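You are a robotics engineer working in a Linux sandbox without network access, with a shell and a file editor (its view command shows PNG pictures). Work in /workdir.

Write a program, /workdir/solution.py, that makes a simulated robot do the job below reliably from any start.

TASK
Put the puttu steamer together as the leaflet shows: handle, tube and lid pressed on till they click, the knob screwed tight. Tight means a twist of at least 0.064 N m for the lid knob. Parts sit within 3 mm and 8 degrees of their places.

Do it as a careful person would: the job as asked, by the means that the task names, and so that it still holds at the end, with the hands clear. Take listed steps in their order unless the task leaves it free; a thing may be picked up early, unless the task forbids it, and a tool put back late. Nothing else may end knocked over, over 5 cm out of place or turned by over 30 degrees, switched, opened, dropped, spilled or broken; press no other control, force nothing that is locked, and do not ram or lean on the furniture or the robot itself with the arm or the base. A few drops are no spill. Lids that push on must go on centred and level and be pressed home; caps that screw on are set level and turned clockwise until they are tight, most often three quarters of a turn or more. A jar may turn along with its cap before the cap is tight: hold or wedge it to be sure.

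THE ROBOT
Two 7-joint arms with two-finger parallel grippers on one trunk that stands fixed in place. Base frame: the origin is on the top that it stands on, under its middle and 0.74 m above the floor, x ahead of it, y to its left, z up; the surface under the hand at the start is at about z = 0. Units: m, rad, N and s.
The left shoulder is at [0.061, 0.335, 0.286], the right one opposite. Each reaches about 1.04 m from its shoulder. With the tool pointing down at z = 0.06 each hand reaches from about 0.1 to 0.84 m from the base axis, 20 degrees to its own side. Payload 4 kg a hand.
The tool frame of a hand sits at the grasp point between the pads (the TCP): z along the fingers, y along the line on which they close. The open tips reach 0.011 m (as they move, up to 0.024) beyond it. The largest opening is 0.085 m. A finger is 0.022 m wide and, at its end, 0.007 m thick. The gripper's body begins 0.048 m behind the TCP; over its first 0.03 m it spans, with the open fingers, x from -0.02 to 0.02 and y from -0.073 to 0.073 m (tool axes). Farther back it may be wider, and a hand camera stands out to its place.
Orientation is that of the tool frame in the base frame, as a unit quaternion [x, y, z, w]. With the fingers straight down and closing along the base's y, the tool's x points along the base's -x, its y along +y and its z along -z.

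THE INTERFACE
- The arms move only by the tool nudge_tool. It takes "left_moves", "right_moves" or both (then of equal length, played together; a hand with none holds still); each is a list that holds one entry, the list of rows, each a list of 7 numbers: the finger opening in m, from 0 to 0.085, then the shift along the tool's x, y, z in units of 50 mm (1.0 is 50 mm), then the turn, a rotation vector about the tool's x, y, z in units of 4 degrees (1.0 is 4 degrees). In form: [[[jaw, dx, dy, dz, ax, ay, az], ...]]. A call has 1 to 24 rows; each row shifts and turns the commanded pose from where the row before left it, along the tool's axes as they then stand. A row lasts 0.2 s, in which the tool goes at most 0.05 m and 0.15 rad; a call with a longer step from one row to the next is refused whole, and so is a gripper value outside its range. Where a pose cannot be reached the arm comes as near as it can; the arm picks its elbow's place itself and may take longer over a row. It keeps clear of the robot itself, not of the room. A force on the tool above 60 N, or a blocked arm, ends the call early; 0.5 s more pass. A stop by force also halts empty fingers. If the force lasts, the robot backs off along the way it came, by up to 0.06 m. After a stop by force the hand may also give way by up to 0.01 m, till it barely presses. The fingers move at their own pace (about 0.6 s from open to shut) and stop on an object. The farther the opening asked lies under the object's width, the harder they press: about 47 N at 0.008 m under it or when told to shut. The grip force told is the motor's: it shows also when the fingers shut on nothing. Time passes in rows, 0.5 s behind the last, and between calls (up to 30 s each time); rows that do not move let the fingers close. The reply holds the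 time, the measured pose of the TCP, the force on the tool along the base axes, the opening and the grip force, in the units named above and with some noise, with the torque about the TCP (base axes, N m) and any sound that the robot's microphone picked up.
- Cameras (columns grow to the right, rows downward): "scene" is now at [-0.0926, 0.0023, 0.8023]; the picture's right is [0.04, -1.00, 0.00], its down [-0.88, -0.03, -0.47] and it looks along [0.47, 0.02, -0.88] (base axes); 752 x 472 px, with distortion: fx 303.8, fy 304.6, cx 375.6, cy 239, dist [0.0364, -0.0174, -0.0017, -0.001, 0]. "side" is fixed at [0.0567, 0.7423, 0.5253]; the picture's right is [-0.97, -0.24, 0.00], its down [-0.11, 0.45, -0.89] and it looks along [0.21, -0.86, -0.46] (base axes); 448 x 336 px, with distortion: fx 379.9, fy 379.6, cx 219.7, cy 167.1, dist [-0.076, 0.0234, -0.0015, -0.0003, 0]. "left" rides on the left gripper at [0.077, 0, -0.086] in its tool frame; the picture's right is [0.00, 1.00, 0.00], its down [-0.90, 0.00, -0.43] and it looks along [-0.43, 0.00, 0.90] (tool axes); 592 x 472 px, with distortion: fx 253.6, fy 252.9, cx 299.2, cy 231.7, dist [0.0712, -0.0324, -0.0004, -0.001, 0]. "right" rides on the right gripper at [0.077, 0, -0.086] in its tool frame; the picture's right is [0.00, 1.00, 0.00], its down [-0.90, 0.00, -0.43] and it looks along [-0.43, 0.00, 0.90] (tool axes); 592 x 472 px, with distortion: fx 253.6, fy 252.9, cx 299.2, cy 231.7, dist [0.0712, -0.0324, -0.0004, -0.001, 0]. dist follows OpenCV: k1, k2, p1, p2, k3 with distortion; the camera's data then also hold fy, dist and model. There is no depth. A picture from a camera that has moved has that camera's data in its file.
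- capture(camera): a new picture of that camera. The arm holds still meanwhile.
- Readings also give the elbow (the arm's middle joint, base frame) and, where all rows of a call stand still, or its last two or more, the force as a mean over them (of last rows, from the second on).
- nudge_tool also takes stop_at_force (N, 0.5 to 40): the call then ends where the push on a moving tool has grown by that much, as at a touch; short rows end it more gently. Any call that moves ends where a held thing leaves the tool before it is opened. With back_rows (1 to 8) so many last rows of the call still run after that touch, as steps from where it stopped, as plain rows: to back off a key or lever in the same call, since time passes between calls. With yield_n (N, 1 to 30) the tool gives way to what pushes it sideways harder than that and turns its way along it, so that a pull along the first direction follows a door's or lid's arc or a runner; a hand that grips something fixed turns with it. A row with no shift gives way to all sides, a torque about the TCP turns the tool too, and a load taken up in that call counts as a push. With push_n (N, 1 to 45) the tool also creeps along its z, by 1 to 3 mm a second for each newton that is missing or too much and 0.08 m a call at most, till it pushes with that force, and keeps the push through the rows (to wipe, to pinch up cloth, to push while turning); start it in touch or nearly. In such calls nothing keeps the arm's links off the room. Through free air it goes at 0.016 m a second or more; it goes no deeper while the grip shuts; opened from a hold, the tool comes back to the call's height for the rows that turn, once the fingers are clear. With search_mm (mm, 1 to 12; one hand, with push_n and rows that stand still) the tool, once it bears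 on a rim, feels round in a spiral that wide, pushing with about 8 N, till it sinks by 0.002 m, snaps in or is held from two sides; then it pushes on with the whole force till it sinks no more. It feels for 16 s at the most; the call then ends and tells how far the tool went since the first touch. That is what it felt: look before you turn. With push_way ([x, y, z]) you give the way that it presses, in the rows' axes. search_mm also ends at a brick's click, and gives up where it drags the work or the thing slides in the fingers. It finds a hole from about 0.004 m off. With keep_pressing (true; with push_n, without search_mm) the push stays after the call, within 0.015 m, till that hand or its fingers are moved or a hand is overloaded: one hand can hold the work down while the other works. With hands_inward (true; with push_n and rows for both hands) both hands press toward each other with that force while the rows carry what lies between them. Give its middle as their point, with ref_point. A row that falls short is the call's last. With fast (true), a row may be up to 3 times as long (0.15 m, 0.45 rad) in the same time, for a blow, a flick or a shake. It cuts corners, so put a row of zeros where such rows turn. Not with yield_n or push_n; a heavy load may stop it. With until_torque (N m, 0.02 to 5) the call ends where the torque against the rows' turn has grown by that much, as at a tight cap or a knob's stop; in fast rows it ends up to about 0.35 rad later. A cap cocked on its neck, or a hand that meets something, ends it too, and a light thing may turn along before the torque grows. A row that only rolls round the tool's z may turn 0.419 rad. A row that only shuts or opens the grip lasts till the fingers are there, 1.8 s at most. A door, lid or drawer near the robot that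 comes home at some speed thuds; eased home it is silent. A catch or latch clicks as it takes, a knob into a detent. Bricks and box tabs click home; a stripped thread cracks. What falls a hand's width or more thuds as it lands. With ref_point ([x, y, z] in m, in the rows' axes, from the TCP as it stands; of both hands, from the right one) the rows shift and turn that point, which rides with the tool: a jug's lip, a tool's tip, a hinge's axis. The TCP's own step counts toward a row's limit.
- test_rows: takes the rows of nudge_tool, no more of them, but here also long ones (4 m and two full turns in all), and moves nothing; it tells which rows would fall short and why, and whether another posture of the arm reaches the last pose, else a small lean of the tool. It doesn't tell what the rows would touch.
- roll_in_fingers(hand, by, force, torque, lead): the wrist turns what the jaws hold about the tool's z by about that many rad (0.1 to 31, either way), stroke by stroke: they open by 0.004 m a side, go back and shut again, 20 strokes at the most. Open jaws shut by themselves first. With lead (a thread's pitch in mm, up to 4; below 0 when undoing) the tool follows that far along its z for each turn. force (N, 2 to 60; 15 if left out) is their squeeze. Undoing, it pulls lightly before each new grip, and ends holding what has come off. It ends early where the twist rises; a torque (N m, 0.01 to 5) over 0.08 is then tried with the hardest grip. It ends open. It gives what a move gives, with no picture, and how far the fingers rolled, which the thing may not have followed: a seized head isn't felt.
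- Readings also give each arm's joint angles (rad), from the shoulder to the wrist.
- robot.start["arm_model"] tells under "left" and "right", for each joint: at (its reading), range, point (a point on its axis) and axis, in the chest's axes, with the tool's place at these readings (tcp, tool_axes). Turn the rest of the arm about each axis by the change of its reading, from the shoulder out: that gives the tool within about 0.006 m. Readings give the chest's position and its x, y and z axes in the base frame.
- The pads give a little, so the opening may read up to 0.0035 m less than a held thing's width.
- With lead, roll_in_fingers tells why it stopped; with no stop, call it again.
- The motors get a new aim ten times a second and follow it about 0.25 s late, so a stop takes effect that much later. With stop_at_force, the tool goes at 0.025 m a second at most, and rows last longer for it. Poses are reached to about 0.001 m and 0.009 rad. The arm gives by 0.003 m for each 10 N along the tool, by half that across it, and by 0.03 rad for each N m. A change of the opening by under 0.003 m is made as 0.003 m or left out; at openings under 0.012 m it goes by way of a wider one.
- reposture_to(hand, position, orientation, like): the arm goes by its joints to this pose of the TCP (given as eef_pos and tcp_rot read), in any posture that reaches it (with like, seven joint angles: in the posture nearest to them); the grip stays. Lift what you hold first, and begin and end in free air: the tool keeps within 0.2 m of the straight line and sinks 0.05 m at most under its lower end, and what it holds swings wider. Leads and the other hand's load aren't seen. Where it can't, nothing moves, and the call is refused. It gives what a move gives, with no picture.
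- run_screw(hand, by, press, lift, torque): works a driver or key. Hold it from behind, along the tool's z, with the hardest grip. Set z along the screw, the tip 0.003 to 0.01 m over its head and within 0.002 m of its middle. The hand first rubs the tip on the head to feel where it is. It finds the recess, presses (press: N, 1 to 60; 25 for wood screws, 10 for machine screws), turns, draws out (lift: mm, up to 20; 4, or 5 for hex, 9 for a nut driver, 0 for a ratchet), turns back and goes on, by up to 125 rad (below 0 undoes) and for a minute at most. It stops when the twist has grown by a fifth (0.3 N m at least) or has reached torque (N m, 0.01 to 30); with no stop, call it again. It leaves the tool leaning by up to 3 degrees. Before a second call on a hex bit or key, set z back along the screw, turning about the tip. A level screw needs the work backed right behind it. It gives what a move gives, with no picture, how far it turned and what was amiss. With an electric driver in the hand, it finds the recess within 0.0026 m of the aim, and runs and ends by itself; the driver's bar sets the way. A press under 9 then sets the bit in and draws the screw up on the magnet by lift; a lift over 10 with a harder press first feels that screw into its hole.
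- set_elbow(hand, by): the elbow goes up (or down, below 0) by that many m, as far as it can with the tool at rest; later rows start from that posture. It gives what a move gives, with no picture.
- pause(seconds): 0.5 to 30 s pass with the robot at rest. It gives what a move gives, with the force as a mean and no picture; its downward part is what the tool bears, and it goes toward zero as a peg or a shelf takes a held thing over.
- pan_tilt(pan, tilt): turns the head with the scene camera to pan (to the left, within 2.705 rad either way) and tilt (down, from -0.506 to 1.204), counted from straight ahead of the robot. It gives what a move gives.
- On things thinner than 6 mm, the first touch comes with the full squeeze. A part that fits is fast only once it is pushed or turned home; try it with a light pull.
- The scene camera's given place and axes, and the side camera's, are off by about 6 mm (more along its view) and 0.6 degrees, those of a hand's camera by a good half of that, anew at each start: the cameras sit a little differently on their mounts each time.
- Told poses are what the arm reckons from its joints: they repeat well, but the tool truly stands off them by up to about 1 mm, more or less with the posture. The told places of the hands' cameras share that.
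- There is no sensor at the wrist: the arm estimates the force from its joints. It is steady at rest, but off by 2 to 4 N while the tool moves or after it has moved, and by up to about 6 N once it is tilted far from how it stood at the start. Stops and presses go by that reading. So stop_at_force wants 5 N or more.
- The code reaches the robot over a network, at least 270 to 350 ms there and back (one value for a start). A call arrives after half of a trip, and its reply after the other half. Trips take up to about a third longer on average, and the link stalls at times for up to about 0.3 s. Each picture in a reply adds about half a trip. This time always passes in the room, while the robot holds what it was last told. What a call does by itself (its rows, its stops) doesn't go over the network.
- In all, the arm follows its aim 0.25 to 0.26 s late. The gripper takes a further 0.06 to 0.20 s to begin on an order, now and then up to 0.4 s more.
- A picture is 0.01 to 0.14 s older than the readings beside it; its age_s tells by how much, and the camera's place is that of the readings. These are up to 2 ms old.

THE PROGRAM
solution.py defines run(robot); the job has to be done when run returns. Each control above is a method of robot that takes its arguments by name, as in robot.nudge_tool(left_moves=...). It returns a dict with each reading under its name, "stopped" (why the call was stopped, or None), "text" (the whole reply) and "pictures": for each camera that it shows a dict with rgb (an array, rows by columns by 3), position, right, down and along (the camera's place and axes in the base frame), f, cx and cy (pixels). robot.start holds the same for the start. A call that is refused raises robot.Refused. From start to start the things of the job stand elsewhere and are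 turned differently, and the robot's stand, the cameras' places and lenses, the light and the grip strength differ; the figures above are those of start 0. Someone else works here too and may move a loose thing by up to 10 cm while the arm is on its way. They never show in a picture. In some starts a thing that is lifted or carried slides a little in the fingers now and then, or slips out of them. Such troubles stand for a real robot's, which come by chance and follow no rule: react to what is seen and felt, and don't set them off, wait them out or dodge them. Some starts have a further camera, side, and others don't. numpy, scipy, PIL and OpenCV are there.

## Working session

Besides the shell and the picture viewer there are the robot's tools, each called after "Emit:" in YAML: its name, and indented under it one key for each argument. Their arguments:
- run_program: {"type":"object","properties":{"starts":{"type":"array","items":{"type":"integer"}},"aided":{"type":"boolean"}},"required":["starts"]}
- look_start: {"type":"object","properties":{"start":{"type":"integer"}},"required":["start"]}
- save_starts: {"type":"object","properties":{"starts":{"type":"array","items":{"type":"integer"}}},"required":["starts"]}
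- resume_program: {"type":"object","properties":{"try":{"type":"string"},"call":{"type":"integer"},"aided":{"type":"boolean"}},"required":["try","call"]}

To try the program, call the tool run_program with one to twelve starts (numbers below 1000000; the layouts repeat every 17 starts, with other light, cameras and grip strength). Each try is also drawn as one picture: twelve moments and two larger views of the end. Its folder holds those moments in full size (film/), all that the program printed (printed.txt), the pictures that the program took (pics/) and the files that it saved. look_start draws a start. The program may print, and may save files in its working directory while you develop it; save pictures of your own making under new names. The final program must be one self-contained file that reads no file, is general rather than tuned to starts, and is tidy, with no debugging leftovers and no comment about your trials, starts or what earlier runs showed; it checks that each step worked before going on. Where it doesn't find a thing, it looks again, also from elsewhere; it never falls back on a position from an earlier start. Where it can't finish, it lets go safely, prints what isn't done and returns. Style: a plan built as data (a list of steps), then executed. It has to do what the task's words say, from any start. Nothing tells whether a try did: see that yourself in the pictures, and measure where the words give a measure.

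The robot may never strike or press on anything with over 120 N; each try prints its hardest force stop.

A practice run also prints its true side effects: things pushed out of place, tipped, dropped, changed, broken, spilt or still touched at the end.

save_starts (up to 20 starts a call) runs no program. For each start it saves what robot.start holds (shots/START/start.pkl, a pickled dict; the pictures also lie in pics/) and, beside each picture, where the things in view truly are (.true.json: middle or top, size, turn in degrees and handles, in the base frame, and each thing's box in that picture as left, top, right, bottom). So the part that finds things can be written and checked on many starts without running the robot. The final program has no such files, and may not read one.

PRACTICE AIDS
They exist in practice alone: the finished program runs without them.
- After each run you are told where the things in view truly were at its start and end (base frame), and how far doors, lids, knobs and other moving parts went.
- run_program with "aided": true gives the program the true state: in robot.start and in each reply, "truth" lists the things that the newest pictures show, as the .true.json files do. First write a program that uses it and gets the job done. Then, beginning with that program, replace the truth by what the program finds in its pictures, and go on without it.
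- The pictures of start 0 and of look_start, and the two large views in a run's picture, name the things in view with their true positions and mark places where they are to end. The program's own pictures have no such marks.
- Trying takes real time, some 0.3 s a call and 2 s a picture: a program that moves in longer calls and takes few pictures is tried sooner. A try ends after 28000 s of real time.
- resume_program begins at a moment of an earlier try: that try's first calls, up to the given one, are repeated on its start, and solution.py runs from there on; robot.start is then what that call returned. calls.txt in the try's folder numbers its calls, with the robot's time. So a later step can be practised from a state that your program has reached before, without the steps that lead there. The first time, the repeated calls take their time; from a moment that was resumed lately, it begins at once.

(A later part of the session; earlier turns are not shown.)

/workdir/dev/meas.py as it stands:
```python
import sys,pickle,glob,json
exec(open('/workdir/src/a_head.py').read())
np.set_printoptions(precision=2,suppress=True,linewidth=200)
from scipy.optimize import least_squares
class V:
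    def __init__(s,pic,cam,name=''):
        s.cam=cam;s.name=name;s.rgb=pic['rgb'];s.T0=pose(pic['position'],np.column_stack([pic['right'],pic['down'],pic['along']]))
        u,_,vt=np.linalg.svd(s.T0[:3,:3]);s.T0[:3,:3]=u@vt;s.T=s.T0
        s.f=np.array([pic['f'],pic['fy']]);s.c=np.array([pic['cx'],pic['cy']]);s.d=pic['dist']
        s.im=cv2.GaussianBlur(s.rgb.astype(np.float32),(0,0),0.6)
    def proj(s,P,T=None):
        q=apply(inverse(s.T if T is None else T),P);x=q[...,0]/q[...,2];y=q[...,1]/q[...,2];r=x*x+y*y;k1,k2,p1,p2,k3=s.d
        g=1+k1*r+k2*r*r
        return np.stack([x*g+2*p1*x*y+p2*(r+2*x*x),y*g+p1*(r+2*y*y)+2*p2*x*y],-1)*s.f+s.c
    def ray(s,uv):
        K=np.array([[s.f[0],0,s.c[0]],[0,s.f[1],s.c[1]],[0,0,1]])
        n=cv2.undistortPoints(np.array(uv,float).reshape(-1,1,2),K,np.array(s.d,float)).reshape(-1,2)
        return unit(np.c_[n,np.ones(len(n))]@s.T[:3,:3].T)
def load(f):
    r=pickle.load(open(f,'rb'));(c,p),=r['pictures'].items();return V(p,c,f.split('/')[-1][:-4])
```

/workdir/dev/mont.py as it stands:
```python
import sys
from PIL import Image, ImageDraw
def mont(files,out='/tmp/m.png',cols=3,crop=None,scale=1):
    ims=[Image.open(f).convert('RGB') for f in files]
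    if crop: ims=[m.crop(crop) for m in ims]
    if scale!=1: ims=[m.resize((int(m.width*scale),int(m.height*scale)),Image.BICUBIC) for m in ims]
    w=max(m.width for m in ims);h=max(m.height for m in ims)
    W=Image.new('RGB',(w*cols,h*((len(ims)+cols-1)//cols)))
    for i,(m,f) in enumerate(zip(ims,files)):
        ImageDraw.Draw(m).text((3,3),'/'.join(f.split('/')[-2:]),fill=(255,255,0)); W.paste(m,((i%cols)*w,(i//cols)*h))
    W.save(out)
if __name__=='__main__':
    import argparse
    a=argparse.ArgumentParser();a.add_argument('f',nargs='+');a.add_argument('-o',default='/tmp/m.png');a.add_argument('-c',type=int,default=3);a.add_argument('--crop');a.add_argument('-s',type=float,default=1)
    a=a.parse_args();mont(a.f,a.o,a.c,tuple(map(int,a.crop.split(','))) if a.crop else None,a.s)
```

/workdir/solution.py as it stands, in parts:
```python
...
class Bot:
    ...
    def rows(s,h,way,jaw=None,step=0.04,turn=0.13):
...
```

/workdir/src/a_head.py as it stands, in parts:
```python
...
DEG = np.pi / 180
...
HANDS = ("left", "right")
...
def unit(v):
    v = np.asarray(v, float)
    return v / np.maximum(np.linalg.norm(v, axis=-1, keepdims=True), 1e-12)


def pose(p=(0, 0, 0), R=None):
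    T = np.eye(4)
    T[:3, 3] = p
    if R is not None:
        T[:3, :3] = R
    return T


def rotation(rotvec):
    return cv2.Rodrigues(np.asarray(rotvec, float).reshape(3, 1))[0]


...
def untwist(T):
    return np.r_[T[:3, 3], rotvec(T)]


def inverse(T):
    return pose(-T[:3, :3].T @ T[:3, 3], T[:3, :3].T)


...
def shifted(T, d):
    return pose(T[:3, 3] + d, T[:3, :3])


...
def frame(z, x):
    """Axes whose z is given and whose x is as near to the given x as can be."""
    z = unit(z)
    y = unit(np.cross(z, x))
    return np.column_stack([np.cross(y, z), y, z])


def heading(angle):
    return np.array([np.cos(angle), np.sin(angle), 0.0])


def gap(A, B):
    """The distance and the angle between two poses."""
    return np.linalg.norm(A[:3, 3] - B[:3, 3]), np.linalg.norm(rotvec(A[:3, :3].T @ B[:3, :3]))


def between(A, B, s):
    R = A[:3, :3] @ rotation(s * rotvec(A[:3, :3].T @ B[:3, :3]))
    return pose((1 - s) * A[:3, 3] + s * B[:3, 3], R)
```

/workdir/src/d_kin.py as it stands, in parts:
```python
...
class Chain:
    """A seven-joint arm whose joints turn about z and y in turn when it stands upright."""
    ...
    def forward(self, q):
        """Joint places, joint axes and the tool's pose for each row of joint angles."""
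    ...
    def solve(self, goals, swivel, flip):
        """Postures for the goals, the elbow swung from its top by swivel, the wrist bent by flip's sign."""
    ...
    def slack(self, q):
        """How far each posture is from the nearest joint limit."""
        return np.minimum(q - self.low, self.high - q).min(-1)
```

```bash
cd /workdir
cat > dev/lib1.py <<'EOF'
import pickle
from PIL import Image
np.set_printoptions(precision=2,suppress=True,linewidth=200)
def tool(p,x,z=-Z): return pose(p,frame(z,x))
def tip(w): return 0.011+np.sqrt(0.0571**2-(w/2-0.005)**2)-0.043
class Bot:
    def __init__(b,robot):
        s=robot.start;b.r=robot;b.last=s;b.jaw={h:min(.085,s[h+'_gripper_width']) if s[h+'_finger_force']<5 else 0 for h in HANDS}
        am=s.get('arm_model') or pickle.load(open('/workdir/shots/0/start.pkl','rb'))['arm_model']
        b.C={h:Chain(am[h],pose((0,0,0.2858))) for h in HANDS};b.cmd={h:b.T(h) for h in HANDS}
    def T(b,h): return pose(b.last[h+'_eef_pos'],Rotation.from_quat(b.last[h+'_tcp_rot']).as_matrix())
    def say(b,h,what,T=None):
        L=b.last;extra={k:v for k,v in L.items() if not (k.startswith(('left_','right_','chest','head')) or k in('text','time_s','pictures','truth','stopped') or 'allow' in k)}
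        print(f"{L['time_s']:.0f} {h[0]} {what} p",np.array(L[h+'_eef_pos'])*1e3,'' if T is None else f"err {(b.T(h)-T)[:3,3]*1e3} {gap(b.T(h),T)[1]/DEG:.1f}",'F',L[h+'_ft_force'],'M',L[h+'_torque'],'w',L[h+'_gripper_width'],L[h+'_finger_force'],L['stopped'] or '',extra or '')
    def goto(b,h,T,sw=None):
        sws=np.array([0,.2,-.2,.4,-.4,.6,-.6,.9,-.9]) if sw is None else np.array([sw])
        q,ok=b.C[h].solve(np.repeat(T[None],len(sws),0),sws,np.ones(len(sws)));ok&=b.C[h].slack(q)>0.08
        assert ok.any(),q
        b.last=b.r.reposture_to(hand=h,position=T[:3,3].tolist(),orientation=Rotation.from_matrix(T[:3,:3]).as_quat().tolist(),like=q[ok][0].tolist());b.cmd[h]=T
        if b.last['stopped']: b.say(h,'goto',T)
    def line(b,h,T,jaw=None,step=0.02,still=0,quiet=False,**kw):
        A=b.cmd[h];d,a=gap(A,T);n=int(max(1,np.ceil(d/step),np.ceil(a/0.12)));rows=[]
        if jaw is not None: b.jaw[h]=jaw
        for k in range(n):
            v=untwist(inverse(between(A,T,k/n))@between(A,T,(k+1)/n));rows.append([float(b.jaw[h]),*(v[:3]/0.05).tolist(),*(v[3:]/DEG/4).tolist()])
        rows+=[[float(b.jaw[h]),0,0,0,0,0,0]]*still
        for i in range(0,len(rows),24):
            b.last=b.r.nudge_tool(**{h+'_moves':[rows[i:i+24]]},**kw)
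            if b.last['stopped']: break
        b.cmd[h]=b.T(h) if b.last['stopped'] or 'push_n' in kw or 'yield_n' in kw else T
        if not quiet or b.last['stopped']: b.say(h,f'line {kw or ""}',T)
    def up(b,h,d,**kw): b.line(h,shifted(b.cmd[h],Z*d),**kw)
    def grip(b,h,w): b.line(h,b.cmd[h],w)
    def shot(b,cam,name):
        r=b.r.capture(camera=cam);Image.fromarray(r['pictures'][cam]['rgb']).save(f'{name}.png');r['state']=b.last;pickle.dump(r,open(f'{name}.pkl','wb'));return r
    def truth(b,*names):
        for t in b.r.capture(camera='scene')['truth']:
            if any(n in t['name'] for n in names): print('   TRUE',t['name'],t['centre'],t['yaw'],t['tilt'],t['foot_top_z'])
POT=np.array([0.2375,-0.027,0]);U=heading(-108.4*DEG)
EOF
cat > dev/x.sh <<'EOF'
#!/bin/bash
cd /workdir; cat src/a_head.py src/d_kin.py dev/lib1.py - > solution.py
EOF
chmod +x dev/x.sh; dev/x.sh <<'EOF'
def run(robot):
    b=Bot(robot);h='right'
    b.goto('left',tool([0.33,0.1,0.25],X));b.goto('left',tool([0.335,-0.09,0.085],Z,unit([-0.9,0.0,-0.9])) @pose((0,0,-0.05))) if False else None
    u=heading(-177.7*DEG);G=tool([0.2566,-0.3112,0.012+tip(0.026)],u)
    G=tool([0.2566,-0.3112,0.012+tip(0.026)],u,unit([-0.33,0,-1]));G=shifted(G,X*0.005)
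    b.goto(h,shifted(G,Z*0.15));b.grip(h,0.05);b.line(h,G);b.grip(h,0);b.up(h,0.12);b.shot(h,'held')
    H=pose([0.2566,-0.3112,0.01],rotation(Z*-177.7*DEG));g=inverse(H)@G
    P=pose(POT+U*0.082+Z*0.0575,rotation(Z*-108.4*DEG))@g
    b.goto(h,shifted(P,Z*0.07));b.line(h,shifted(P,Z*0.023));b.shot(h,'over');b.shot('left','overl')
    b.line(h,shifted(P,Z*-0.002),step=0.002,stop_at_force=5);b.shot(h,'touch');b.truth('pot')
    way=(P[:3,:3].T@-Z).tolist()
    b.line(h,b.cmd[h],still=3,push_n=10,search_mm=4,push_way=way);b.shot(h,'search');b.truth('pot')
    b.line(h,b.cmd[h],still=8,push_n=20,push_way=way);b.shot(h,'push');b.truth('pot')
    b.grip(h,0.05);b.up(h,0.08);b.shot(h,'end');b.truth('pot')
EOF
```

```text
(no output)
```

Emit:
run_program:
  starts: [0]
  aided: true

```text
start 0: the program crashed; ended at 21 s after 8 calls; force stops 0; side effects: pt handle is still touched; picture: runs/005_start0/film.png
truly, at the start (base frame, m): puttu pot middle [0.234, -0.038, 0.056], turned -108.0 degrees; gasket ring middle [0.334, 0.18, 0.015], turned 72.0 degrees; steam disc middle [0.249, 0.257, 0.023], turned -41.0 degrees; wooden grip sleeve middle [0.435, -0.218, 0.039], turned 47.0 degrees; puttu tube middle [0.453, 0.073, 0.028], turned -77.0 degrees; tube lid middle [0.373, -0.331, 0.021], turned 37.0 degrees; lid knob middle [0.293, -0.267, 0.021], turned -111.0 degrees; pot handle middle [0.21, -0.313, 0.021], turned -178.0 degrees; puttu steamer leaflet middle [0.609, -0.179, 0.133], turned -85.0 degrees; parts board middle [0.324, -0.257, 0.005], turned -89.0 degrees; parts board middle [0.338, 0.238, 0.005], turned -93.0 degrees
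truly, at the end (base frame, m): puttu pot middle [0.234, -0.038, 0.056], turned -108.0 degrees; gasket ring middle [0.334, 0.18, 0.015], turned 72.0 degrees; steam disc middle [0.249, 0.257, 0.023], turned -41.0 degrees; wooden grip sleeve middle [0.436, -0.217, 0.039], turned 46.0 degrees; puttu tube middle [0.453, 0.073, 0.028], turned -77.0 degrees; tube lid middle [0.372, -0.329, 0.021], turned 36.0 degrees; lid knob middle [0.293, -0.266, 0.021], turned -111.0 degrees; pot handle middle [0.209, -0.312, 0.141], turned -178.0 degrees; parts board middle [0.324, -0.256, 0.005], turned -90.0 degrees; parts board middle [0.338, 0.238, 0.005], turned -93.0 degrees; puttu steamer leaflet middle [0.609, -0.179, 0.133], turned -85.0 degrees
14 r line  p [ 261.6 -311.5  186.9] err [ 0.   -0.3   0.36] 0.1 F [-0.4, -0.5, -0.5] M [0.23, -0.06, 0.05] w 0.0504 0.1  
16 r line  p [ 261.5 -311.2   36. ] err [-0.1   0.   -0.54] 0.2 F [-0.1, -0.5, 0.3] M [0.1, -0.04, 0.19] w 0.05 0.1  
18 r line  p [ 262.1 -311.2   36.4] err [ 0.5   0.   -0.14] 0.1 F [-0.3, -0.2, 0.0] M [0.08, -0.06, 0.19] w 0.026 46.4  
20 r line  p [ 261.1 -310.   156.8] err [-0.5   1.2   0.26] 0.1 F [0.0, -1.5, -0.2] M [0.35, -0.04, -0.07] w 0.026 47.3  
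Traceback (most recent call last):
  File "solution.py", line 219, in run
    b.goto(h,shifted(P,Z*0.07));b.line(h,shifted(P,Z*0.023));b.shot(h,'over');b.shot('left','overl')
    ~~~~~~^^^^^^^^^^^^^^^^^^^^^
  File "solution.py", line 190, in goto
    b.last=b.r.reposture_to(hand=h,position=T[:3,3].tolist(),orientation=Rotation.from_matrix(T[:3,:3]).as_quat().tolist(),like=q[ok][0].tolist());b.cmd[h]=T
           ~~~~~~~~~~~~~~~~^^^^^^^^^^^^^^^^^^^^^^^^^^^^^^^^^^^^^^^^^^^^^^^^^^^^^^^^^^^^^^^^^^^^^^^^^^^^^^^^^^^^^^^^^^^^^^^^^^^^^^^^^^^^^^^^^^^^^^^
Refused: it found no way there; nothing moved
```

```bash
cd /workdir; python3 - <<'EOF'
s=open('dev/lib1.py').read()
old=s[s.index("        b.last=b.r.reposture_to"):s.index("    def line")]
new='''        q0=np.array(b.last[h+'_joint angles']);q1=q[ok][0];n=int(np.ceil(abs(q1-q0).max()/0.8))
        for k in range(1,n+1):
            qk=q0+(q1-q0)*k/n;Tk=T if k==n else b.C[h].forward(qk[None])[2][0]
            try: b.last=b.r.reposture_to(hand=h,position=Tk[:3,3].tolist(),orientation=Rotation.from_matrix(Tk[:3,:3]).as_quat().tolist(),like=qk.tolist());b.cmd[h]=Tk
            except b.r.Refused as e: print('refused',k,n,q0,q1,qk,Tk[:3,3],e);raise
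            if b.last['stopped']: b.say(h,'goto',T)
'''
open('dev/lib1.py','w').write(s.replace(old,new))
EOF
dev/x.sh <<'EOF'
def run(robot):
    b=Bot(robot);h='right'
    u=heading(-177.7*DEG)
    G=tool([0.2566,-0.3112,0.0145+tip(0.026)],u,unit([-0.33,0,-1]));G=shifted(G,X*0.005)
    b.goto(h,shifted(G,Z*0.15));b.grip(h,0.05);b.line(h,G);b.grip(h,0);b.up(h,0.15);b.shot(h,'held')
    H=pose([0.2566,-0.3112,0.01],rotation(Z*-177.7*DEG));g=inverse(H)@G
    P=pose(POT+U*0.082+Z*0.0575,rotation(Z*-108.4*DEG))@g
    b.goto(h,shifted(P,Z*0.09));b.line(h,shifted(P,Z*0.023));b.shot(h,'over');b.shot('left','overl')
    b.line(h,shifted(P,Z*-0.002),step=0.002,stop_at_force=5);b.shot(h,'touch');b.truth('pot')
    way=(P[:3,:3].T@-Z).tolist()
    b.line(h,b.cmd[h],still=3,push_n=10,search_mm=4,push_way=way);b.shot(h,'search');b.truth('pot')
    b.line(h,b.cmd[h],still=8,push_n=20,push_way=way);b.shot(h,'push');b.truth('pot')
    b.grip(h,0.05);b.up(h,0.08);b.shot(h,'end');b.truth('pot')
EOF
```

```text
(no output)
```

Emit:
run_program:
  starts: [0]
  aided: true

```text
start 0: the program ran to its end; ended at 71 s after 30 calls; force stops 0; side effects: none; picture: runs/006_start0/film.png
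truly, at the start (base frame, m): puttu pot middle [0.234, -0.038, 0.056], turned -108.0 degrees; gasket ring middle [0.334, 0.18, 0.015], turned 72.0 degrees; steam disc middle [0.249, 0.257, 0.023], turned -41.0 degrees; wooden grip sleeve middle [0.435, -0.218, 0.039], turned 47.0 degrees; puttu tube middle [0.453, 0.073, 0.028], turned -77.0 degrees; tube lid middle [0.373, -0.331, 0.021], turned 37.0 degrees; lid knob middle [0.293, -0.267, 0.021], turned -111.0 degrees; pot handle middle [0.21, -0.313, 0.021], turned -178.0 degrees; puttu steamer leaflet middle [0.609, -0.179, 0.133], turned -85.0 degrees; parts board middle [0.324, -0.257, 0.005], turned -89.0 degrees; parts board middle [0.338, 0.238, 0.005], turned -93.0 degrees
truly, at the end (base frame, m): puttu pot middle [0.234, -0.028, 0.056], turned -105.0 degrees; gasket ring middle [0.334, 0.18, 0.015], turned 72.0 degrees; steam disc middle [0.249, 0.257, 0.023], turned -41.0 degrees; wooden grip sleeve middle [0.435, -0.218, 0.039], turned 47.0 degrees; puttu tube middle [0.453, 0.073, 0.028], turned -77.0 degrees; tube lid middle [0.373, -0.331, 0.021], turned 37.0 degrees; lid knob middle [0.293, -0.267, 0.021], turned -111.0 degrees; pot handle middle [0.204, -0.141, 0.07], turned -105.0 degrees; parts board middle [0.324, -0.257, 0.005], turned -89.0 degrees; parts board middle [0.338, 0.238, 0.005], turned -93.0 degrees; puttu steamer leaflet middle [0.609, -0.179, 0.133], turned -85.0 degrees
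4 r line  p [ 261.3 -311.4  189. ] err [-0.3  -0.2  -0.04] 0.2 F [-0.1, -1.1, 0.2] M [0.32, -0.07, 0.1] w 0.05 0.0  
6 r line  p [ 261.2 -310.8   39. ] err [-0.4   0.4  -0.04] 0.2 F [-0.8, -1.4, 0.2] M [0.26, -0.1, 0.08] w 0.05 0.1  
7 r line  p [ 261.4 -310.9   39.1] err [-0.2   0.3   0.06] 0.1 F [-0.7, -2.0, 0.5] M [0.36, -0.09, 0.02] w 0.026 47.2  
10 r line  p [ 261.5 -311.1  189.7] err [-0.1   0.1   0.66] 0.2 F [0.5, 0.0, 0.0] M [0.14, -0.01, 0.14] w 0.026 46.9  
38 r line  p [ 213.5 -100.7  109.6] err [ 0.12 -0.57  0.06] 0.1 F [-0.2, -1.2, 1.7] M [0.38, -0.09, 0.19] w 0.026 47.1  
43 r line {'stop_at_force': 5} p [ 213.3 -100.2   88.2] err [-0.08 -0.07  3.66] 0.2 F [1.5, -1.2, 1.2] M [0.16, 0.28, 0.16] w 0.026 47.3 stopped in row 13 (right hand): the force on the tool changed by as much as was asked; the commanded pose now lies on the row's line, as far along as the tool got {'stopped in row 13 (right hand)': "the force on the tool changed by as much as was asked; the commanded pose now lies on the row's line, as far along as the tool got"}
   TRUE puttu pot [0.234, -0.038, 0.056] -109.0 0 [0.0, 0.112]
   TRUE pot handle [0.197, -0.149, 0.07] -108.0 0 [0.059, 0.081]
61 r line {'push_n': 10, 'search_mm': 4, 'push_way': [-0.31309753990017697, -0.013242330300053597, 0.9496286491027329]} p [216.8 -99.4  85.2] err [ 3.5  0.8 -3. ] 3.6 F [0.8, -1.5, 7.1] M [0.31, 0.03, 0.02] w 0.026 47.3  {'the right tool went since the first touch': [0.0034, 0.0006, -0.0028]}
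   TRUE puttu pot [0.232, -0.035, 0.058] -104.0 4 [-0.003, 0.12]
   TRUE pot handle [0.203, -0.15, 0.064] -105.0 4 [0.05, 0.079]
65 r line {'push_n': 20, 'push_way': [-0.31309753990017697, -0.013242330300053597, 0.9496286491027329]} p [ 215.8 -102.7   82. ] err [-1.  -3.3 -3.2] 0.3 F [0.1, -7.1, 18.5] M [0.41, 0.03, 0.09] w 0.026 46.7  
   TRUE puttu pot [0.231, -0.038, 0.06] -104.0 8 [-0.006, 0.126]
   TRUE pot handle [0.202, -0.153, 0.058] -105.0 8 [0.04, 0.077]
68 r line  p [ 215.6 -102.9   82.1] err [-0.2 -0.2  0.1] 0.2 F [1.2, -1.0, 0.7] M [0.28, 0.2, 0.04] w 0.0504 0.0  
70 r line  p [ 216.1 -100.4  156.5] err [ 0.3  2.3 -5.5] 0.4 F [0.3, -0.5, 1.1] M [0.14, -0.01, -0.08] w 0.0504 0.1  
   TRUE puttu pot [0.234, -0.028, 0.056] -105.0 0 [0.0, 0.112]
   TRUE pot handle [0.204, -0.141, 0.07] -105.0 0 [0.059, 0.081]
```

```bash
cd /workdir/runs/006_start0; python3 ../../dev/mont.py held.png over.png touch.png search.png push.png end.png -c 3 --crop 130,130,470,440 -s 1.6 -o /tmp/m1.png
```

```text
(no output)
```

View /tmp/m1.png

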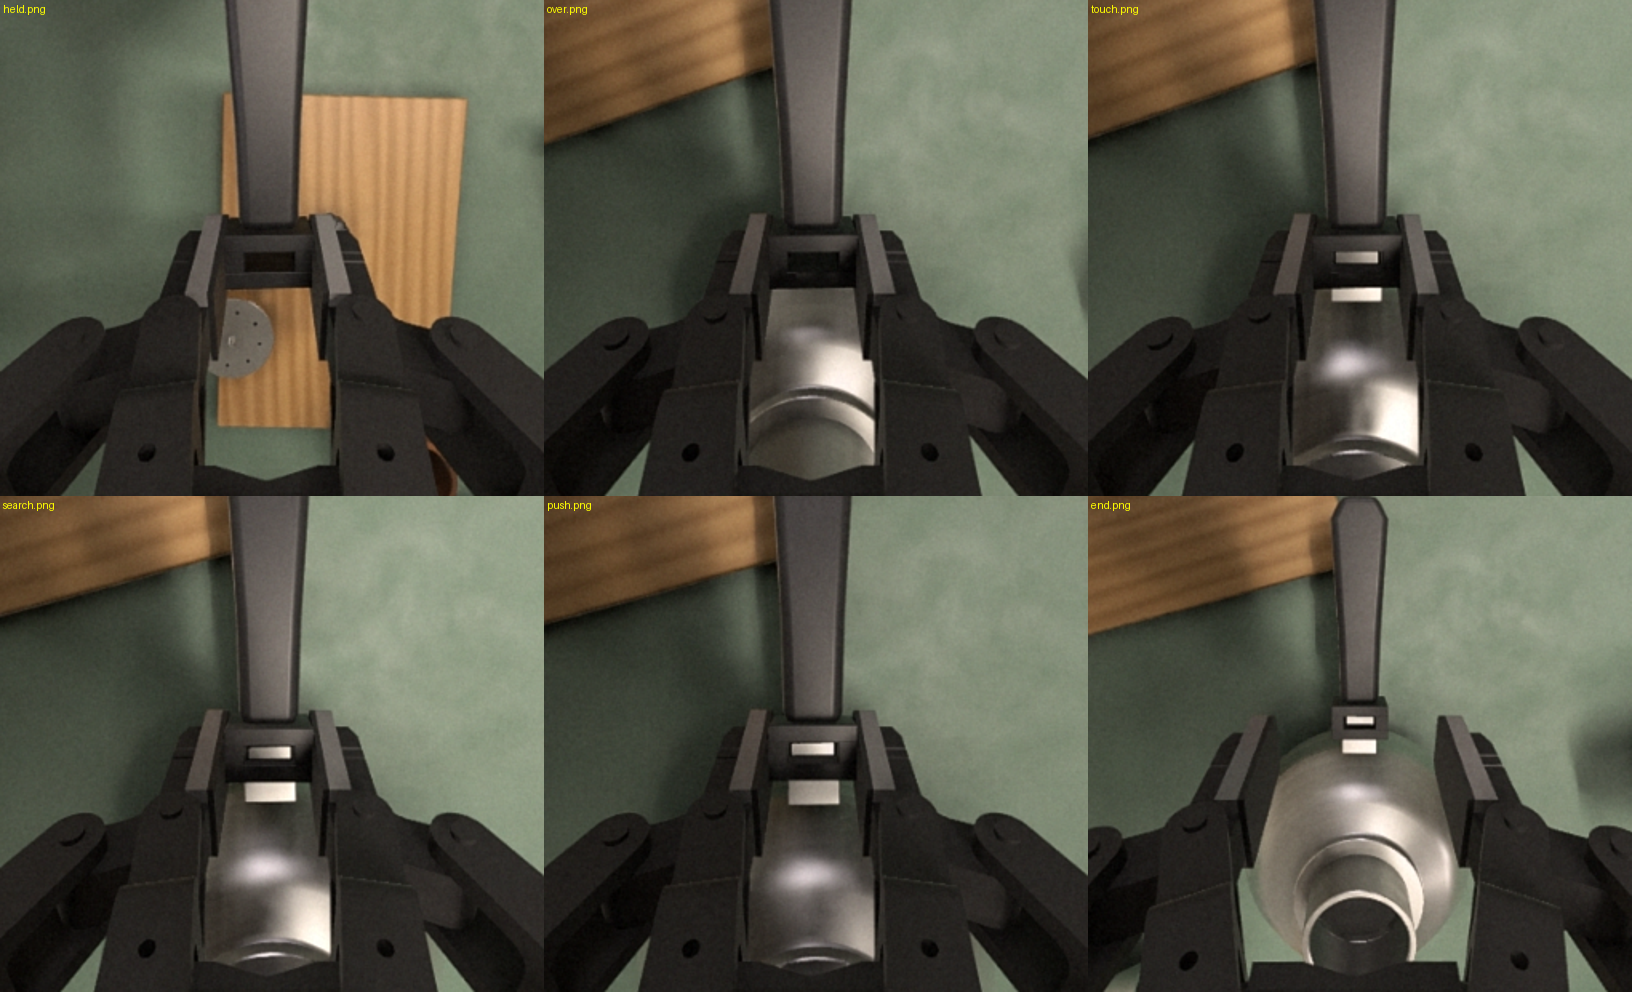

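```bash
cd /workdir; sed -i "s/extra={k:v for k,v in L.items() if not (k.startswith(('left_','right_','chest','head'))/extra={k:v for k,v in L.items() if not (k.startswith(('left_','right_','chest','head','stopped'))/; s/L\['stopped'\] or '',extra/(L['stopped'] or '')[:70],extra/; s/f'line {kw or \"\"}'/f'line {[k for k in kw if k!=\"push_way\"] or \"\"}'/" dev/lib1.py
dev/x.sh <<'EOF'
def run(robot):
    b=Bot(robot);h='right'
    u=heading(-177.7*DEG)
    G=tool([0.2566,-0.3112,0.0145+tip(0.026)],u,unit([-0.33,0,-1]));G=shifted(G,X*0.005)
    b.goto(h,shifted(G,Z*0.15));b.grip(h,0.05);b.line(h,G);b.grip(h,0);b.up(h,0.15)
    H=pose([0.2566,-0.3112,0.01],rotation(Z*-177.7*DEG));g=inverse(H)@G
    P=pose(POT+U*0.082+Z*0.0575,rotation(Z*-108.4*DEG))@g
    b.goto(h,shifted(P,Z*0.09));b.line(h,shifted(P,Z*0.023))
    b.line(h,shifted(P,Z*0.004),step=0.002,stop_at_force=5);b.grip(h,0.05);b.up(h,0.1);b.truth('pot');b.shot(h,'on')
    b.grip(h,0)
    Pr=tool(POT+U*0.082+Z*(0.082+0.024),U);b.goto(h,shifted(Pr,Z*0.08))
    z=unit(-Z+U*0.45);N=tool(POT+Z*0.093-z*0.021,-U,z)
    b.goto('left',shifted(N,-z*0.08));b.grip('left',0.07);b.line('left',N);b.grip('left',0)
    b.line('left',N,still=10,push_n=35,push_way=(N[:3,:3].T@-Z).tolist(),keep_pressing=True);b.truth('pot')
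    b.line(h,shifted(Pr,Z*0.004));b.line(h,shifted(Pr,Z*-0.004),step=0.002,stop_at_force=6)
    for f in (10,15,20,25,30,35):
        b.line(h,b.cmd[h],still=6,push_n=f);b.say('left','')
    b.truth('pot');b.up(h,0.08);b.up('left',0.005);b.grip('left',0.07);b.line('left',shifted(N,-z*0.08));b.truth('pot')
    b.goto(h,tool([0.3,-0.3,0.25],-X));h='left'
    # ring
    G=tool([0.334,0.18,0.0115+tip(0.057)],X);b.goto(h,shifted(G,Z*0.12));b.grip(h,0.075);b.line(h,G)
    for w in (0.062,0.058,0.055,0.052,0.049,0.0):
        b.grip(h,w);b.shot(h,f'ring{w}')
    b.grip(h,0.075)
EOF
```

```text
(no output)
```

Emit:
run_program:
  starts: [0]
  aided: true

```text
start 0: the program ran to its end; ended at 144 s after 70 calls; force stops 0; side effects: none; picture: runs/007_start0/film.png
truly, at the start (base frame, m): puttu pot middle [0.234, -0.038, 0.056], turned -108.0 degrees; gasket ring middle [0.334, 0.18, 0.015], turned 72.0 degrees; steam disc middle [0.249, 0.257, 0.023], turned -41.0 degrees; wooden grip sleeve middle [0.435, -0.218, 0.039], turned 47.0 degrees; puttu tube middle [0.453, 0.073, 0.028], turned -77.0 degrees; tube lid middle [0.373, -0.331, 0.021], turned 37.0 degrees; lid knob middle [0.293, -0.267, 0.021], turned -111.0 degrees; pot handle middle [0.21, -0.313, 0.021], turned -178.0 degrees; puttu steamer leaflet middle [0.609, -0.179, 0.133], turned -85.0 degrees; parts board middle [0.324, -0.257, 0.005], turned -89.0 degrees; parts board middle [0.338, 0.238, 0.005], turned -93.0 degrees
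truly, at the end (base frame, m): puttu pot middle [0.235, -0.038, 0.056], turned -108.0 degrees; gasket ring middle [0.334, 0.18, 0.015], turned 77.0 degrees; steam disc middle [0.249, 0.256, 0.023], turned -41.0 degrees; wooden grip sleeve middle [0.435, -0.218, 0.039], turned 47.0 degrees; puttu tube middle [0.453, 0.073, 0.028], turned -77.0 degrees; tube lid middle [0.373, -0.331, 0.021], turned 37.0 degrees; lid knob middle [0.293, -0.267, 0.021], turned -111.0 degrees; pot handle middle [0.199, -0.15, 0.069], turned -108.0 degrees; parts board middle [0.338, 0.235, 0.005], turned -93.0 degrees; parts board middle [0.324, -0.257, 0.005], turned -89.0 degrees; puttu steamer leaflet middle [0.609, -0.179, 0.133], turned -85.0 degrees
7, 37.9] M [0.49, 0.78, -0.43] w 0.0461 46.5  
85 r line ['push_n'] p [ 212.  -104.8  105. ] err [ 0.1  0.  -0.1] 0.0 F [-0.8, -4.1, 23.4] M [0.01, 0.35, 0.1] w 0.0 37.1  
85 l  p [240.  -18.4 112.1]  F [-3.2, 6.6, 38.0] M [0.5, 0.76, -0.42] w 0.0461 46.6  
87 r line ['push_n'] p [ 212.  -104.8  105. ] err [0. 0. 0.] 0.0 F [-1.5, -5.1, 29.0] M [-0.01, 0.38, 0.1] w 0.0 36.2  
87 l  p [240.  -18.4 112.1]  F [-5.5, 4.0, 32.8] M [-0.06, -0.37, 0.13] w 0.0461 47.1  
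90 r line ['push_n'] p [ 211.7 -105.1  104. ] err [-0.3 -0.3 -1. ] 0.0 F [-1.8, -6.6, 33.4] M [0.01, 0.41, 0.12] w 0.0 37.3  {'heard': 'snap'}
90 l  p [240.  -18.4 112.1]  F [-3.2, 6.4, 37.8] M [0.47, 0.74, -0.41] w 0.0461 46.6  {'heard': 'snap'}
   TRUE puttu pot [0.234, -0.038, 0.056] -108.0 0 [0.0, 0.112]
   TRUE pot handle [0.198, -0.15, 0.069] -108.0 0 [0.058, 0.08]
92 r line  p [ 211.5 -105.1  172.3] err [ -0.2   0.  -11.7] 0.1 F [-0.3, -0.7, -0.7] M [0.11, -0.18, 0.02] w 0.0 38.0  
93 l line  p [241.  -19.3 111.9] err [ 0.9 -1.1 -5.2] 0.2 F [-1.2, -0.9, 21.1] M [0.15, 0.17, -0.18] w 0.0461 46.7  
95 l line  p [241.  -18.5 112. ] err [ 0.9 -0.3 -5.1] 0.2 F [-0.1, 0.6, -1.1] M [-0.27, -0.11, -0.13] w 0.0704 0.0  
97 l line  p [250.3  11.8 171.4] err [ -0.28  -0.53 -13.7 ] 0.4 F [0.4, -0.8, -0.8] M [-0.08, -0.01, -0.15] w 0.0704 0.0  
   TRUE puttu pot [0.235, -0.038, 0.056] -108.0 0 [0.0, 0.112]
   TRUE pot handle [0.199, -0.15, 0.069] -108.0 0 [0.058, 0.08]
128 l line  p [334.2 180.  151.4] err [ 0.2   0.   -0.14] 0.2 F [-2.0, -0.7, -0.5] M [0.15, -0.25, 0.0] w 0.0756 0.0  
130 l line  p [334.1 180.3  31.2] err [ 0.1   0.3  -0.34] 0.2 F [0.2, -0.2, -1.5] M [-0.05, 0.02, 0.01] w 0.0756 0.1  
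131 l line  p [334.2 180.3  31.6] err [0.2  0.3  0.06] 0.2 F [0.5, -0.2, -0.9] M [-0.05, 0.06, 0.0] w 0.0624 0.1  
133 l line  p [334.2 180.3  31.6] err [0.2  0.3  0.06] 0.2 F [0.6, -0.1, -0.9] M [-0.06, 0.05, 0.0] w 0.0584 0.0  
135 l line  p [334.1 180.3  31.7] err [0.1  0.3  0.16] 0.2 F [0.4, -0.2, -0.8] M [-0.06, 0.01, 0.02] w 0.0524 0.0  
136 l line  p [334.2 180.3  31.5] err [ 0.2   0.3  -0.04] 0.2 F [0.6, -0.2, -0.8] M [-0.06, 0.04, 0.01] w 0.0519 0.5  
138 l line  p [334.2 180.3  31.5] err [ 0.2   0.3  -0.04] 0.2 F [0.3, 0.2, -0.8] M [-0.12, 0.01, 0.02] w 0.05 1.5  
141 l line  p [334.1 179.9  33.8] err [ 0.1  -0.1   2.26] 0.2 F [-0.6, 0.0, 4.4] M [0.06, -0.2, 0.06] w 0.0272 47.0  
144 l line  p [333.8 180.   33.9] err [-0.2   0.    2.36] 0.1 F [0.2, -0.2, -0.5] M [0.08, -0.11, 0.07] w 0.0756 0.0
```

```bash
cd /workdir; cd $(ls -d runs/* | tail -1); head -22 printed.txt | cut -c1-260; python3 ../../dev/mont.py ring0.062.png ring0.058.png ring0.055.png ring0.052.png ring0.049.png ring0.0.png -c 3 --crop 170,200,430,400 -s 2 -o /tmp/m1.png
```

```text
4 r line  p [ 261.3 -311.4  189. ] err [-0.3  -0.2  -0.04] 0.2 F [-0.1, -1.1, 0.2] M [0.32, -0.07, 0.1] w 0.05 0.0  
6 r line  p [ 261.2 -310.8   39. ] err [-0.4   0.4  -0.04] 0.2 F [-0.8, -1.4, 0.2] M [0.26, -0.1, 0.08] w 0.05 0.1  
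7 r line  p [ 261.4 -310.9   39.1] err [-0.2   0.3   0.06] 0.1 F [-0.7, -2.0, 0.5] M [0.36, -0.09, 0.02] w 0.026 47.2  
10 r line  p [ 261.5 -311.1  189.7] err [-0.1   0.1   0.66] 0.2 F [0.5, 0.0, 0.0] M [0.14, -0.01, 0.14] w 0.026 46.9  
37 r line  p [ 213.1 -100.3  109.6] err [-0.28 -0.17  0.06] 0.2 F [0.4, -0.2, 0.7] M [0.13, 0.02, 0.16] w 0.026 46.7  
40 r line ['stop_at_force'] p [ 213.  -100.1   90.5] err [-0.38  0.03 -0.04] 0.2 F [-0.3, -2.2, 1.4] M [0.51, -0.15, 0.2] w 0.026 46.5  
41 r line  p [213.1 -99.9  90.6] err [-0.28  0.23  0.06] 0.2 F [0.6, -1.7, 2.2] M [0.44, -0.01, 0.17] w 0.0504 0.0  
42 r line  p [ 212.9 -100.1  190.9] err [-0.48  0.03  0.36] 0.3 F [1.3, -1.0, 0.1] M [0.26, 0.17, -0.02] w 0.0504 0.2  
   TRUE puttu pot [0.234, -0.038, 0.056] -109.0 0 [0.0, 0.112]
   TRUE pot handle [0.197, -0.149, 0.07] -108.0 0 [0.059, 0.081]
45 r line  p [ 212.6 -100.1  190.4] err [-0.78  0.03 -0.14] 0.2 F [1.5, -1.5, 0.3] M [0.35, 0.18, -0.04] w 0.0 37.6  
65 l line  p [250.7  12.2 184.9] err [ 0.12 -0.13 -0.2 ] 0.3 F [2.1, -0.9, 0.2] M [0.06, 0.29, -0.17] w 0.0704 0.0  
67 l line  p [240.  -18.4 112. ] err [-0.22  0.42 -0.15] 0.3 F [0.4, 0.4, 0.3] M [-0.03, -0.06, -0.16] w 0.0704 0.0  
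69 l line  p [240.1 -18.4 112.3] err [-0.12  0.42  0.15] 0.2 F [-0.6, 1.1, 1.1] M [-0.09, -0.19, -0.06] w 0.0461 46.9  
72 l line ['push_n', 'keep_pressing'] p [240.1 -18.2 112.1] err [-0.12  0.62 -0.05] 0.3 F [-5.5, 5.7, 34.3] M [-0.08, -0.33, 0.19] w 0.0461 46.7  
   TRUE puttu pot [0.234, -0.038, 0.056] -108.0 0 [0.0, 0.112]
   TRUE pot handle [0.198, -0.149, 0.07] -107.0 0 [0.059, 0.081]
74 r line  p [ 211.5 -104.8  109.1] err [-0.12  0.01 -0.9 ] 0.4 F [1.5, 0.0, 0.5] M [-0.01, 0.25, 0.14] w 0.0 37.3  
76 r line ['stop_at_force'] p [ 211.7 -105.   105.3] err [ 0.08 -0.19  3.3 ] 0.3 F [1.8, -0.4, 1.9] M [0.06, 0.32, 0.15] w 0.0 36.8 stopped in row 5 (right hand): the force on the tool changed by as muc 
78 r line ['push_n'] p [ 211.9 -104.8  105.2] err [ 0.2  0.2 -0.1] 0.1 F [0.5, -2.3, 12.1] M [0.05, 0.31, 0.13] w 0.0 37.1  
78 l  p [240.1 -18.3 112.1]  F [-5.5, 4.1, 32.8] M [-0.05, -0.4, 0.16] w 0.0461 46.7  
81 r line ['push_n'] p [ 211.9 -104.8  105.1] err [ 0.   0.  -0.1] 0.0 F [-0.1, -3.2, 17.6] M [0.04, 0.33, 0.12] w 0.0 37.2  
```

View /tmp/m1.png

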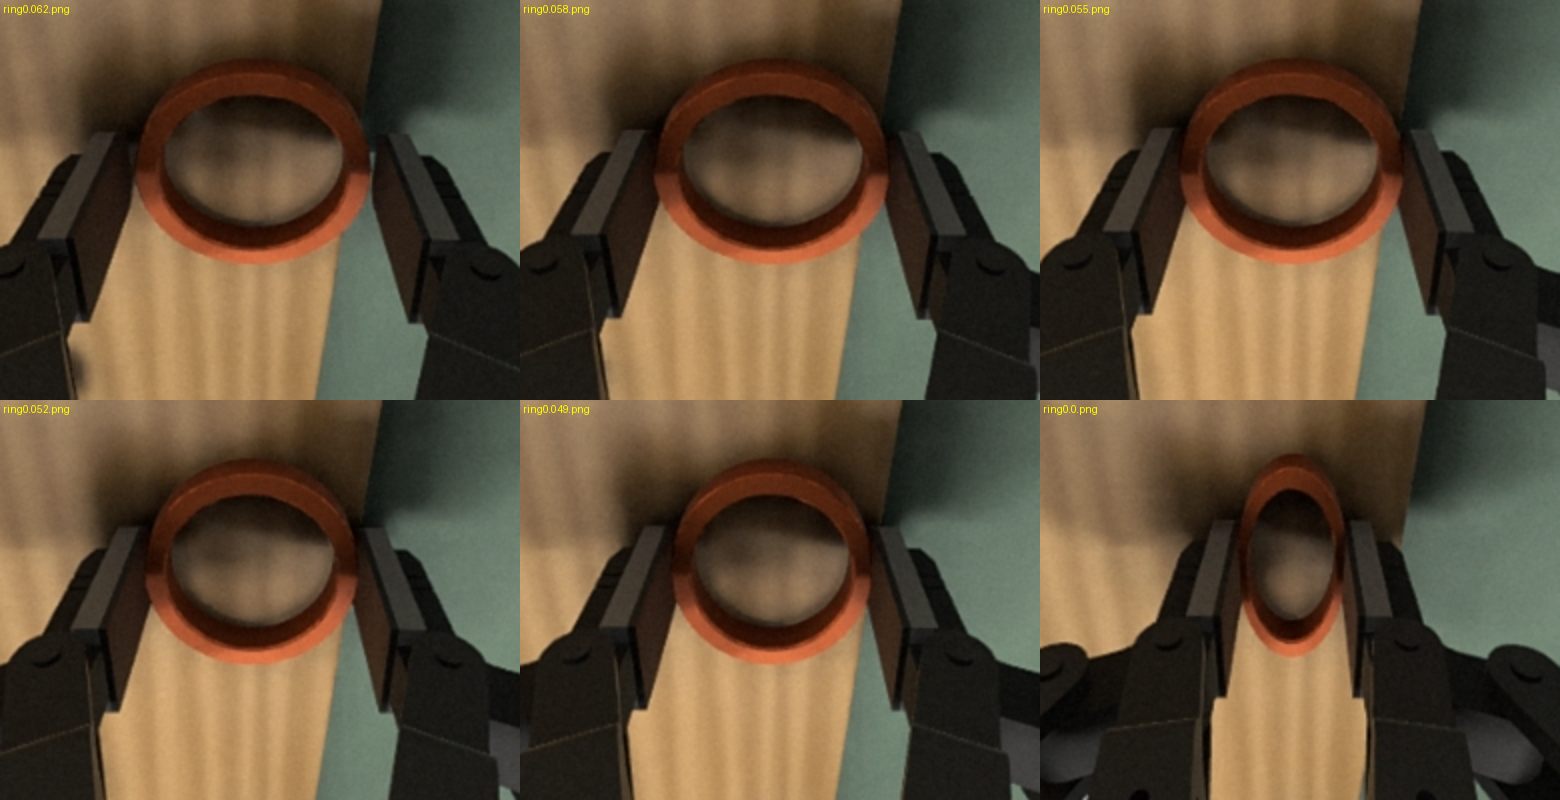

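```bash
cd /workdir
sed -n 50,60p runs/007_start0/calls.txt
dev/x.sh <<'EOF'
POT=np.array([0.2381,-0.0271,0])
def run(robot):
    b=Bot(robot);h='left';b.say(h,'');b.jaw[h]=0.075
    G=tool([0.334,0.18,0.0115+tip(0.057)],X);b.grip(h,0.075);b.line(h,G);b.grip(h,0.056);b.up(h,0.15);b.truth('ring');b.shot(h,'held')
    P=tool(POT+Z*(0.087+0.0015+tip(0.057)),X);b.line(h,shifted(P,Z*0.07));b.line(h,shifted(P,Z*0.03));b.shot(h,'over');b.truth('ring')
    for dz in (0.024,0.018,0.010,0.002):
        b.line(h,shifted(P,Z*dz),step=0.002,stop_at_force=5);b.shot(h,f'd{dz}');b.truth('ring')
    b.grip(h,0.07);b.up(h,0.06);b.shot(h,'end');b.truth('ring','pot')
EOF
```

```text
50 112.5 s reposture_to
51 115.6 s reposture_to
52 118.6 s reposture_to
53 121.6 s reposture_to
54 124.0 s reposture_to
55 126.4 s reposture_to
56 127.7 s nudge_tool
57 129.8 s nudge_tool
58 131.1 s nudge_tool
59 131.4 s capture
60 132.9 s nudge_tool
```

Emit:
resume_program:
  try: "007_start0"
  call: 56
  aided: true

```text
start 0: the program ran to its end; ended at 157 s after 26 calls; force stops 0; side effects: none; picture: runs/008_start0/film.png
truly, at the start (base frame, m): puttu pot middle [0.234, -0.038, 0.056], turned -108.0 degrees; gasket ring middle [0.334, 0.18, 0.015], turned 72.0 degrees; steam disc middle [0.249, 0.257, 0.023], turned -41.0 degrees; wooden grip sleeve middle [0.435, -0.218, 0.039], turned 47.0 degrees; puttu tube middle [0.453, 0.073, 0.028], turned -77.0 degrees; tube lid middle [0.373, -0.331, 0.021], turned 37.0 degrees; lid knob middle [0.293, -0.267, 0.021], turned -111.0 degrees; pot handle middle [0.21, -0.313, 0.021], turned -178.0 degrees; puttu steamer leaflet middle [0.609, -0.179, 0.133], turned -85.0 degrees; parts board middle [0.324, -0.257, 0.005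], turned -89.0 degrees; parts board middle [0.338, 0.238, 0.005], turned -93.0 degrees
truly, at the end (base frame, m): puttu pot middle [0.235, -0.038, 0.056], turned -108.0 degrees; gasket ring middle [0.334, 0.179, 0.015], turned 72.0 degrees; steam disc middle [0.249, 0.258, 0.023], turned -41.0 degrees; wooden grip sleeve middle [0.435, -0.218, 0.039], turned 47.0 degrees; puttu tube middle [0.453, 0.073, 0.028], turned -77.0 degrees; tube lid middle [0.373, -0.331, 0.021], turned 37.0 degrees; lid knob middle [0.293, -0.267, 0.021], turned -111.0 degrees; pot handle middle [0.199, -0.15, 0.069], turned -108.0 degrees; parts board middle [0.324, -0.257, 0.005], turned -89.0 degrees; parts board middle [0.338, 0.238, 0.005], turned -93.0 degrees; puttu steamer leaflet middle [0.609, -0.179, 0.133], turned -85.0 degrees
2459, 0.3667], [0.4199, -0.1873, 0.3464], [0.42, -0.187, 0.179]], 'axis': [[0.0, 0.0, 1.0], [0.2541, 0.9672, 0.0], [-0.2718, 0.0714, -0.9597], [-0.5157, 0.8312, 0.2079], [-0.812, -0.5515, 0.1911], [-0.5619, 0.8272, 0.0001], [-0.0009, -0.0007, 1.0]], 'slides': [False, False, False, False, False, False, False], 'tcp': [0.4201, -0.1869, 0.0369], 'tool_axes': [[-1.0, -0.0005, -0.0009], [-0.0005, 1.0, 0.0007], [0.0009, 0.0007, -1.0]]}}}
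129 l line  p [333.7 179.9 151.5] err [0. 0. 0.] 0.0 F [-2.0, -0.7, -0.5] M [0.15, -0.25, 0.02] w 0.0756 0.0  
131 l line  p [334.4 180.5  31. ] err [ 0.4   0.5  -0.54] 0.2 F [-0.7, -0.9, -0.3] M [0.07, -0.07, 0.02] w 0.0756 0.1  
132 l line  p [334.4 180.5  31.2] err [ 0.4   0.5  -0.34] 0.2 F [-0.7, -0.9, -0.2] M [0.06, -0.07, 0.03] w 0.0568 0.8  
135 l line  p [334.4 180.1 182.4] err [0.4  0.1  0.86] 0.2 F [-0.7, -1.3, -1.1] M [0.03, -0.18, -0.04] w 0.0564 0.1  
   TRUE gasket ring [0.334, 0.179, 0.015] 72.0 0 [0.01, 0.019]
139 l line  p [238.2 -28.2 177.4] err [ 0.1  -1.1  -1.14] 0.2 F [-0.1, 0.8, -0.5] M [-0.24, -0.05, 0.06] w 0.0564 0.0  
140 l line  p [237.9 -27.6 136.9] err [-0.2  -0.5  -1.64] 0.1 F [-1.4, 0.5, 0.0] M [-0.01, -0.29, 0.1] w 0.0564 0.2  
   TRUE gasket ring [0.334, 0.179, 0.015] 72.0 0 [0.01, 0.019]
143 l line ['stop_at_force'] p [238.3 -27.3 132.2] err [ 0.2  -0.2  -0.34] 0.1 F [-0.6, 0.0, -0.1] M [0.02, -0.09, 0.0] w 0.0564 0.2  
   TRUE gasket ring [0.334, 0.179, 0.015] 72.0 0 [0.01, 0.019]
146 l line ['stop_at_force'] p [238.2 -27.6 125.1] err [ 0.1  -0.5  -1.44] 0.1 F [-0.4, -0.3, -0.5] M [-0.03, -0.08, 0.03] w 0.0564 0.1  
   TRUE gasket ring [0.334, 0.179, 0.015] 72.0 0 [0.01, 0.019]
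149 l line ['stop_at_force'] p [238.1 -27.1 117.7] err [ 0.    0.   -0.84] 0.1 F [-0.7, -0.1, -0.5] M [-0.05, 0.01, 0.05] w 0.0564 0.0  
   TRUE gasket ring [0.334, 0.179, 0.015] 72.0 0 [0.01, 0.019]
152 l line ['stop_at_force'] p [238.2 -27.3 109.9] err [ 0.1  -0.2  -0.64] 0.1 F [-0.4, -0.4, -1.0] M [-0.06, -0.02, 0.08] w 0.0564 0.1  
   TRUE gasket ring [0.334, 0.179, 0.015] 72.0 0 [0.01, 0.019]
154 l line  p [238.2 -27.4 110. ] err [ 0.1  -0.3  -0.54] 0.2 F [-0.4, -0.4, -1.0] M [-0.07, -0.03, 0.07] w 0.0704 0.1  
156 l line  p [238.  -27.7 170.7] err [-0.1  -0.6   0.16] 0.3 F [-1.3, -0.1, -0.3] M [-0.11, -0.23, 0.1] w 0.0704 0.0  
   TRUE puttu pot [0.235, -0.038, 0.056] -108.0 0 [0.0, 0.112]
   TRUE gasket ring [0.334, 0.179, 0.015] 72.0 0 [0.01, 0.019]
   TRUE pot handle [0.199, -0.15, 0.069] -108.0 0 [0.058, 0.08]
```

```bash
cd /workdir; cd $(ls -d runs/* | tail -1); pwd; python3 ../../dev/mont.py over.png d0.024.png d0.018.png d0.01.png d0.002.png end.png -c 3 --crop 170,170,430,400 -s 1.8 -o /tmp/m1.png
```

```text
/workdir/runs/008_start0
```

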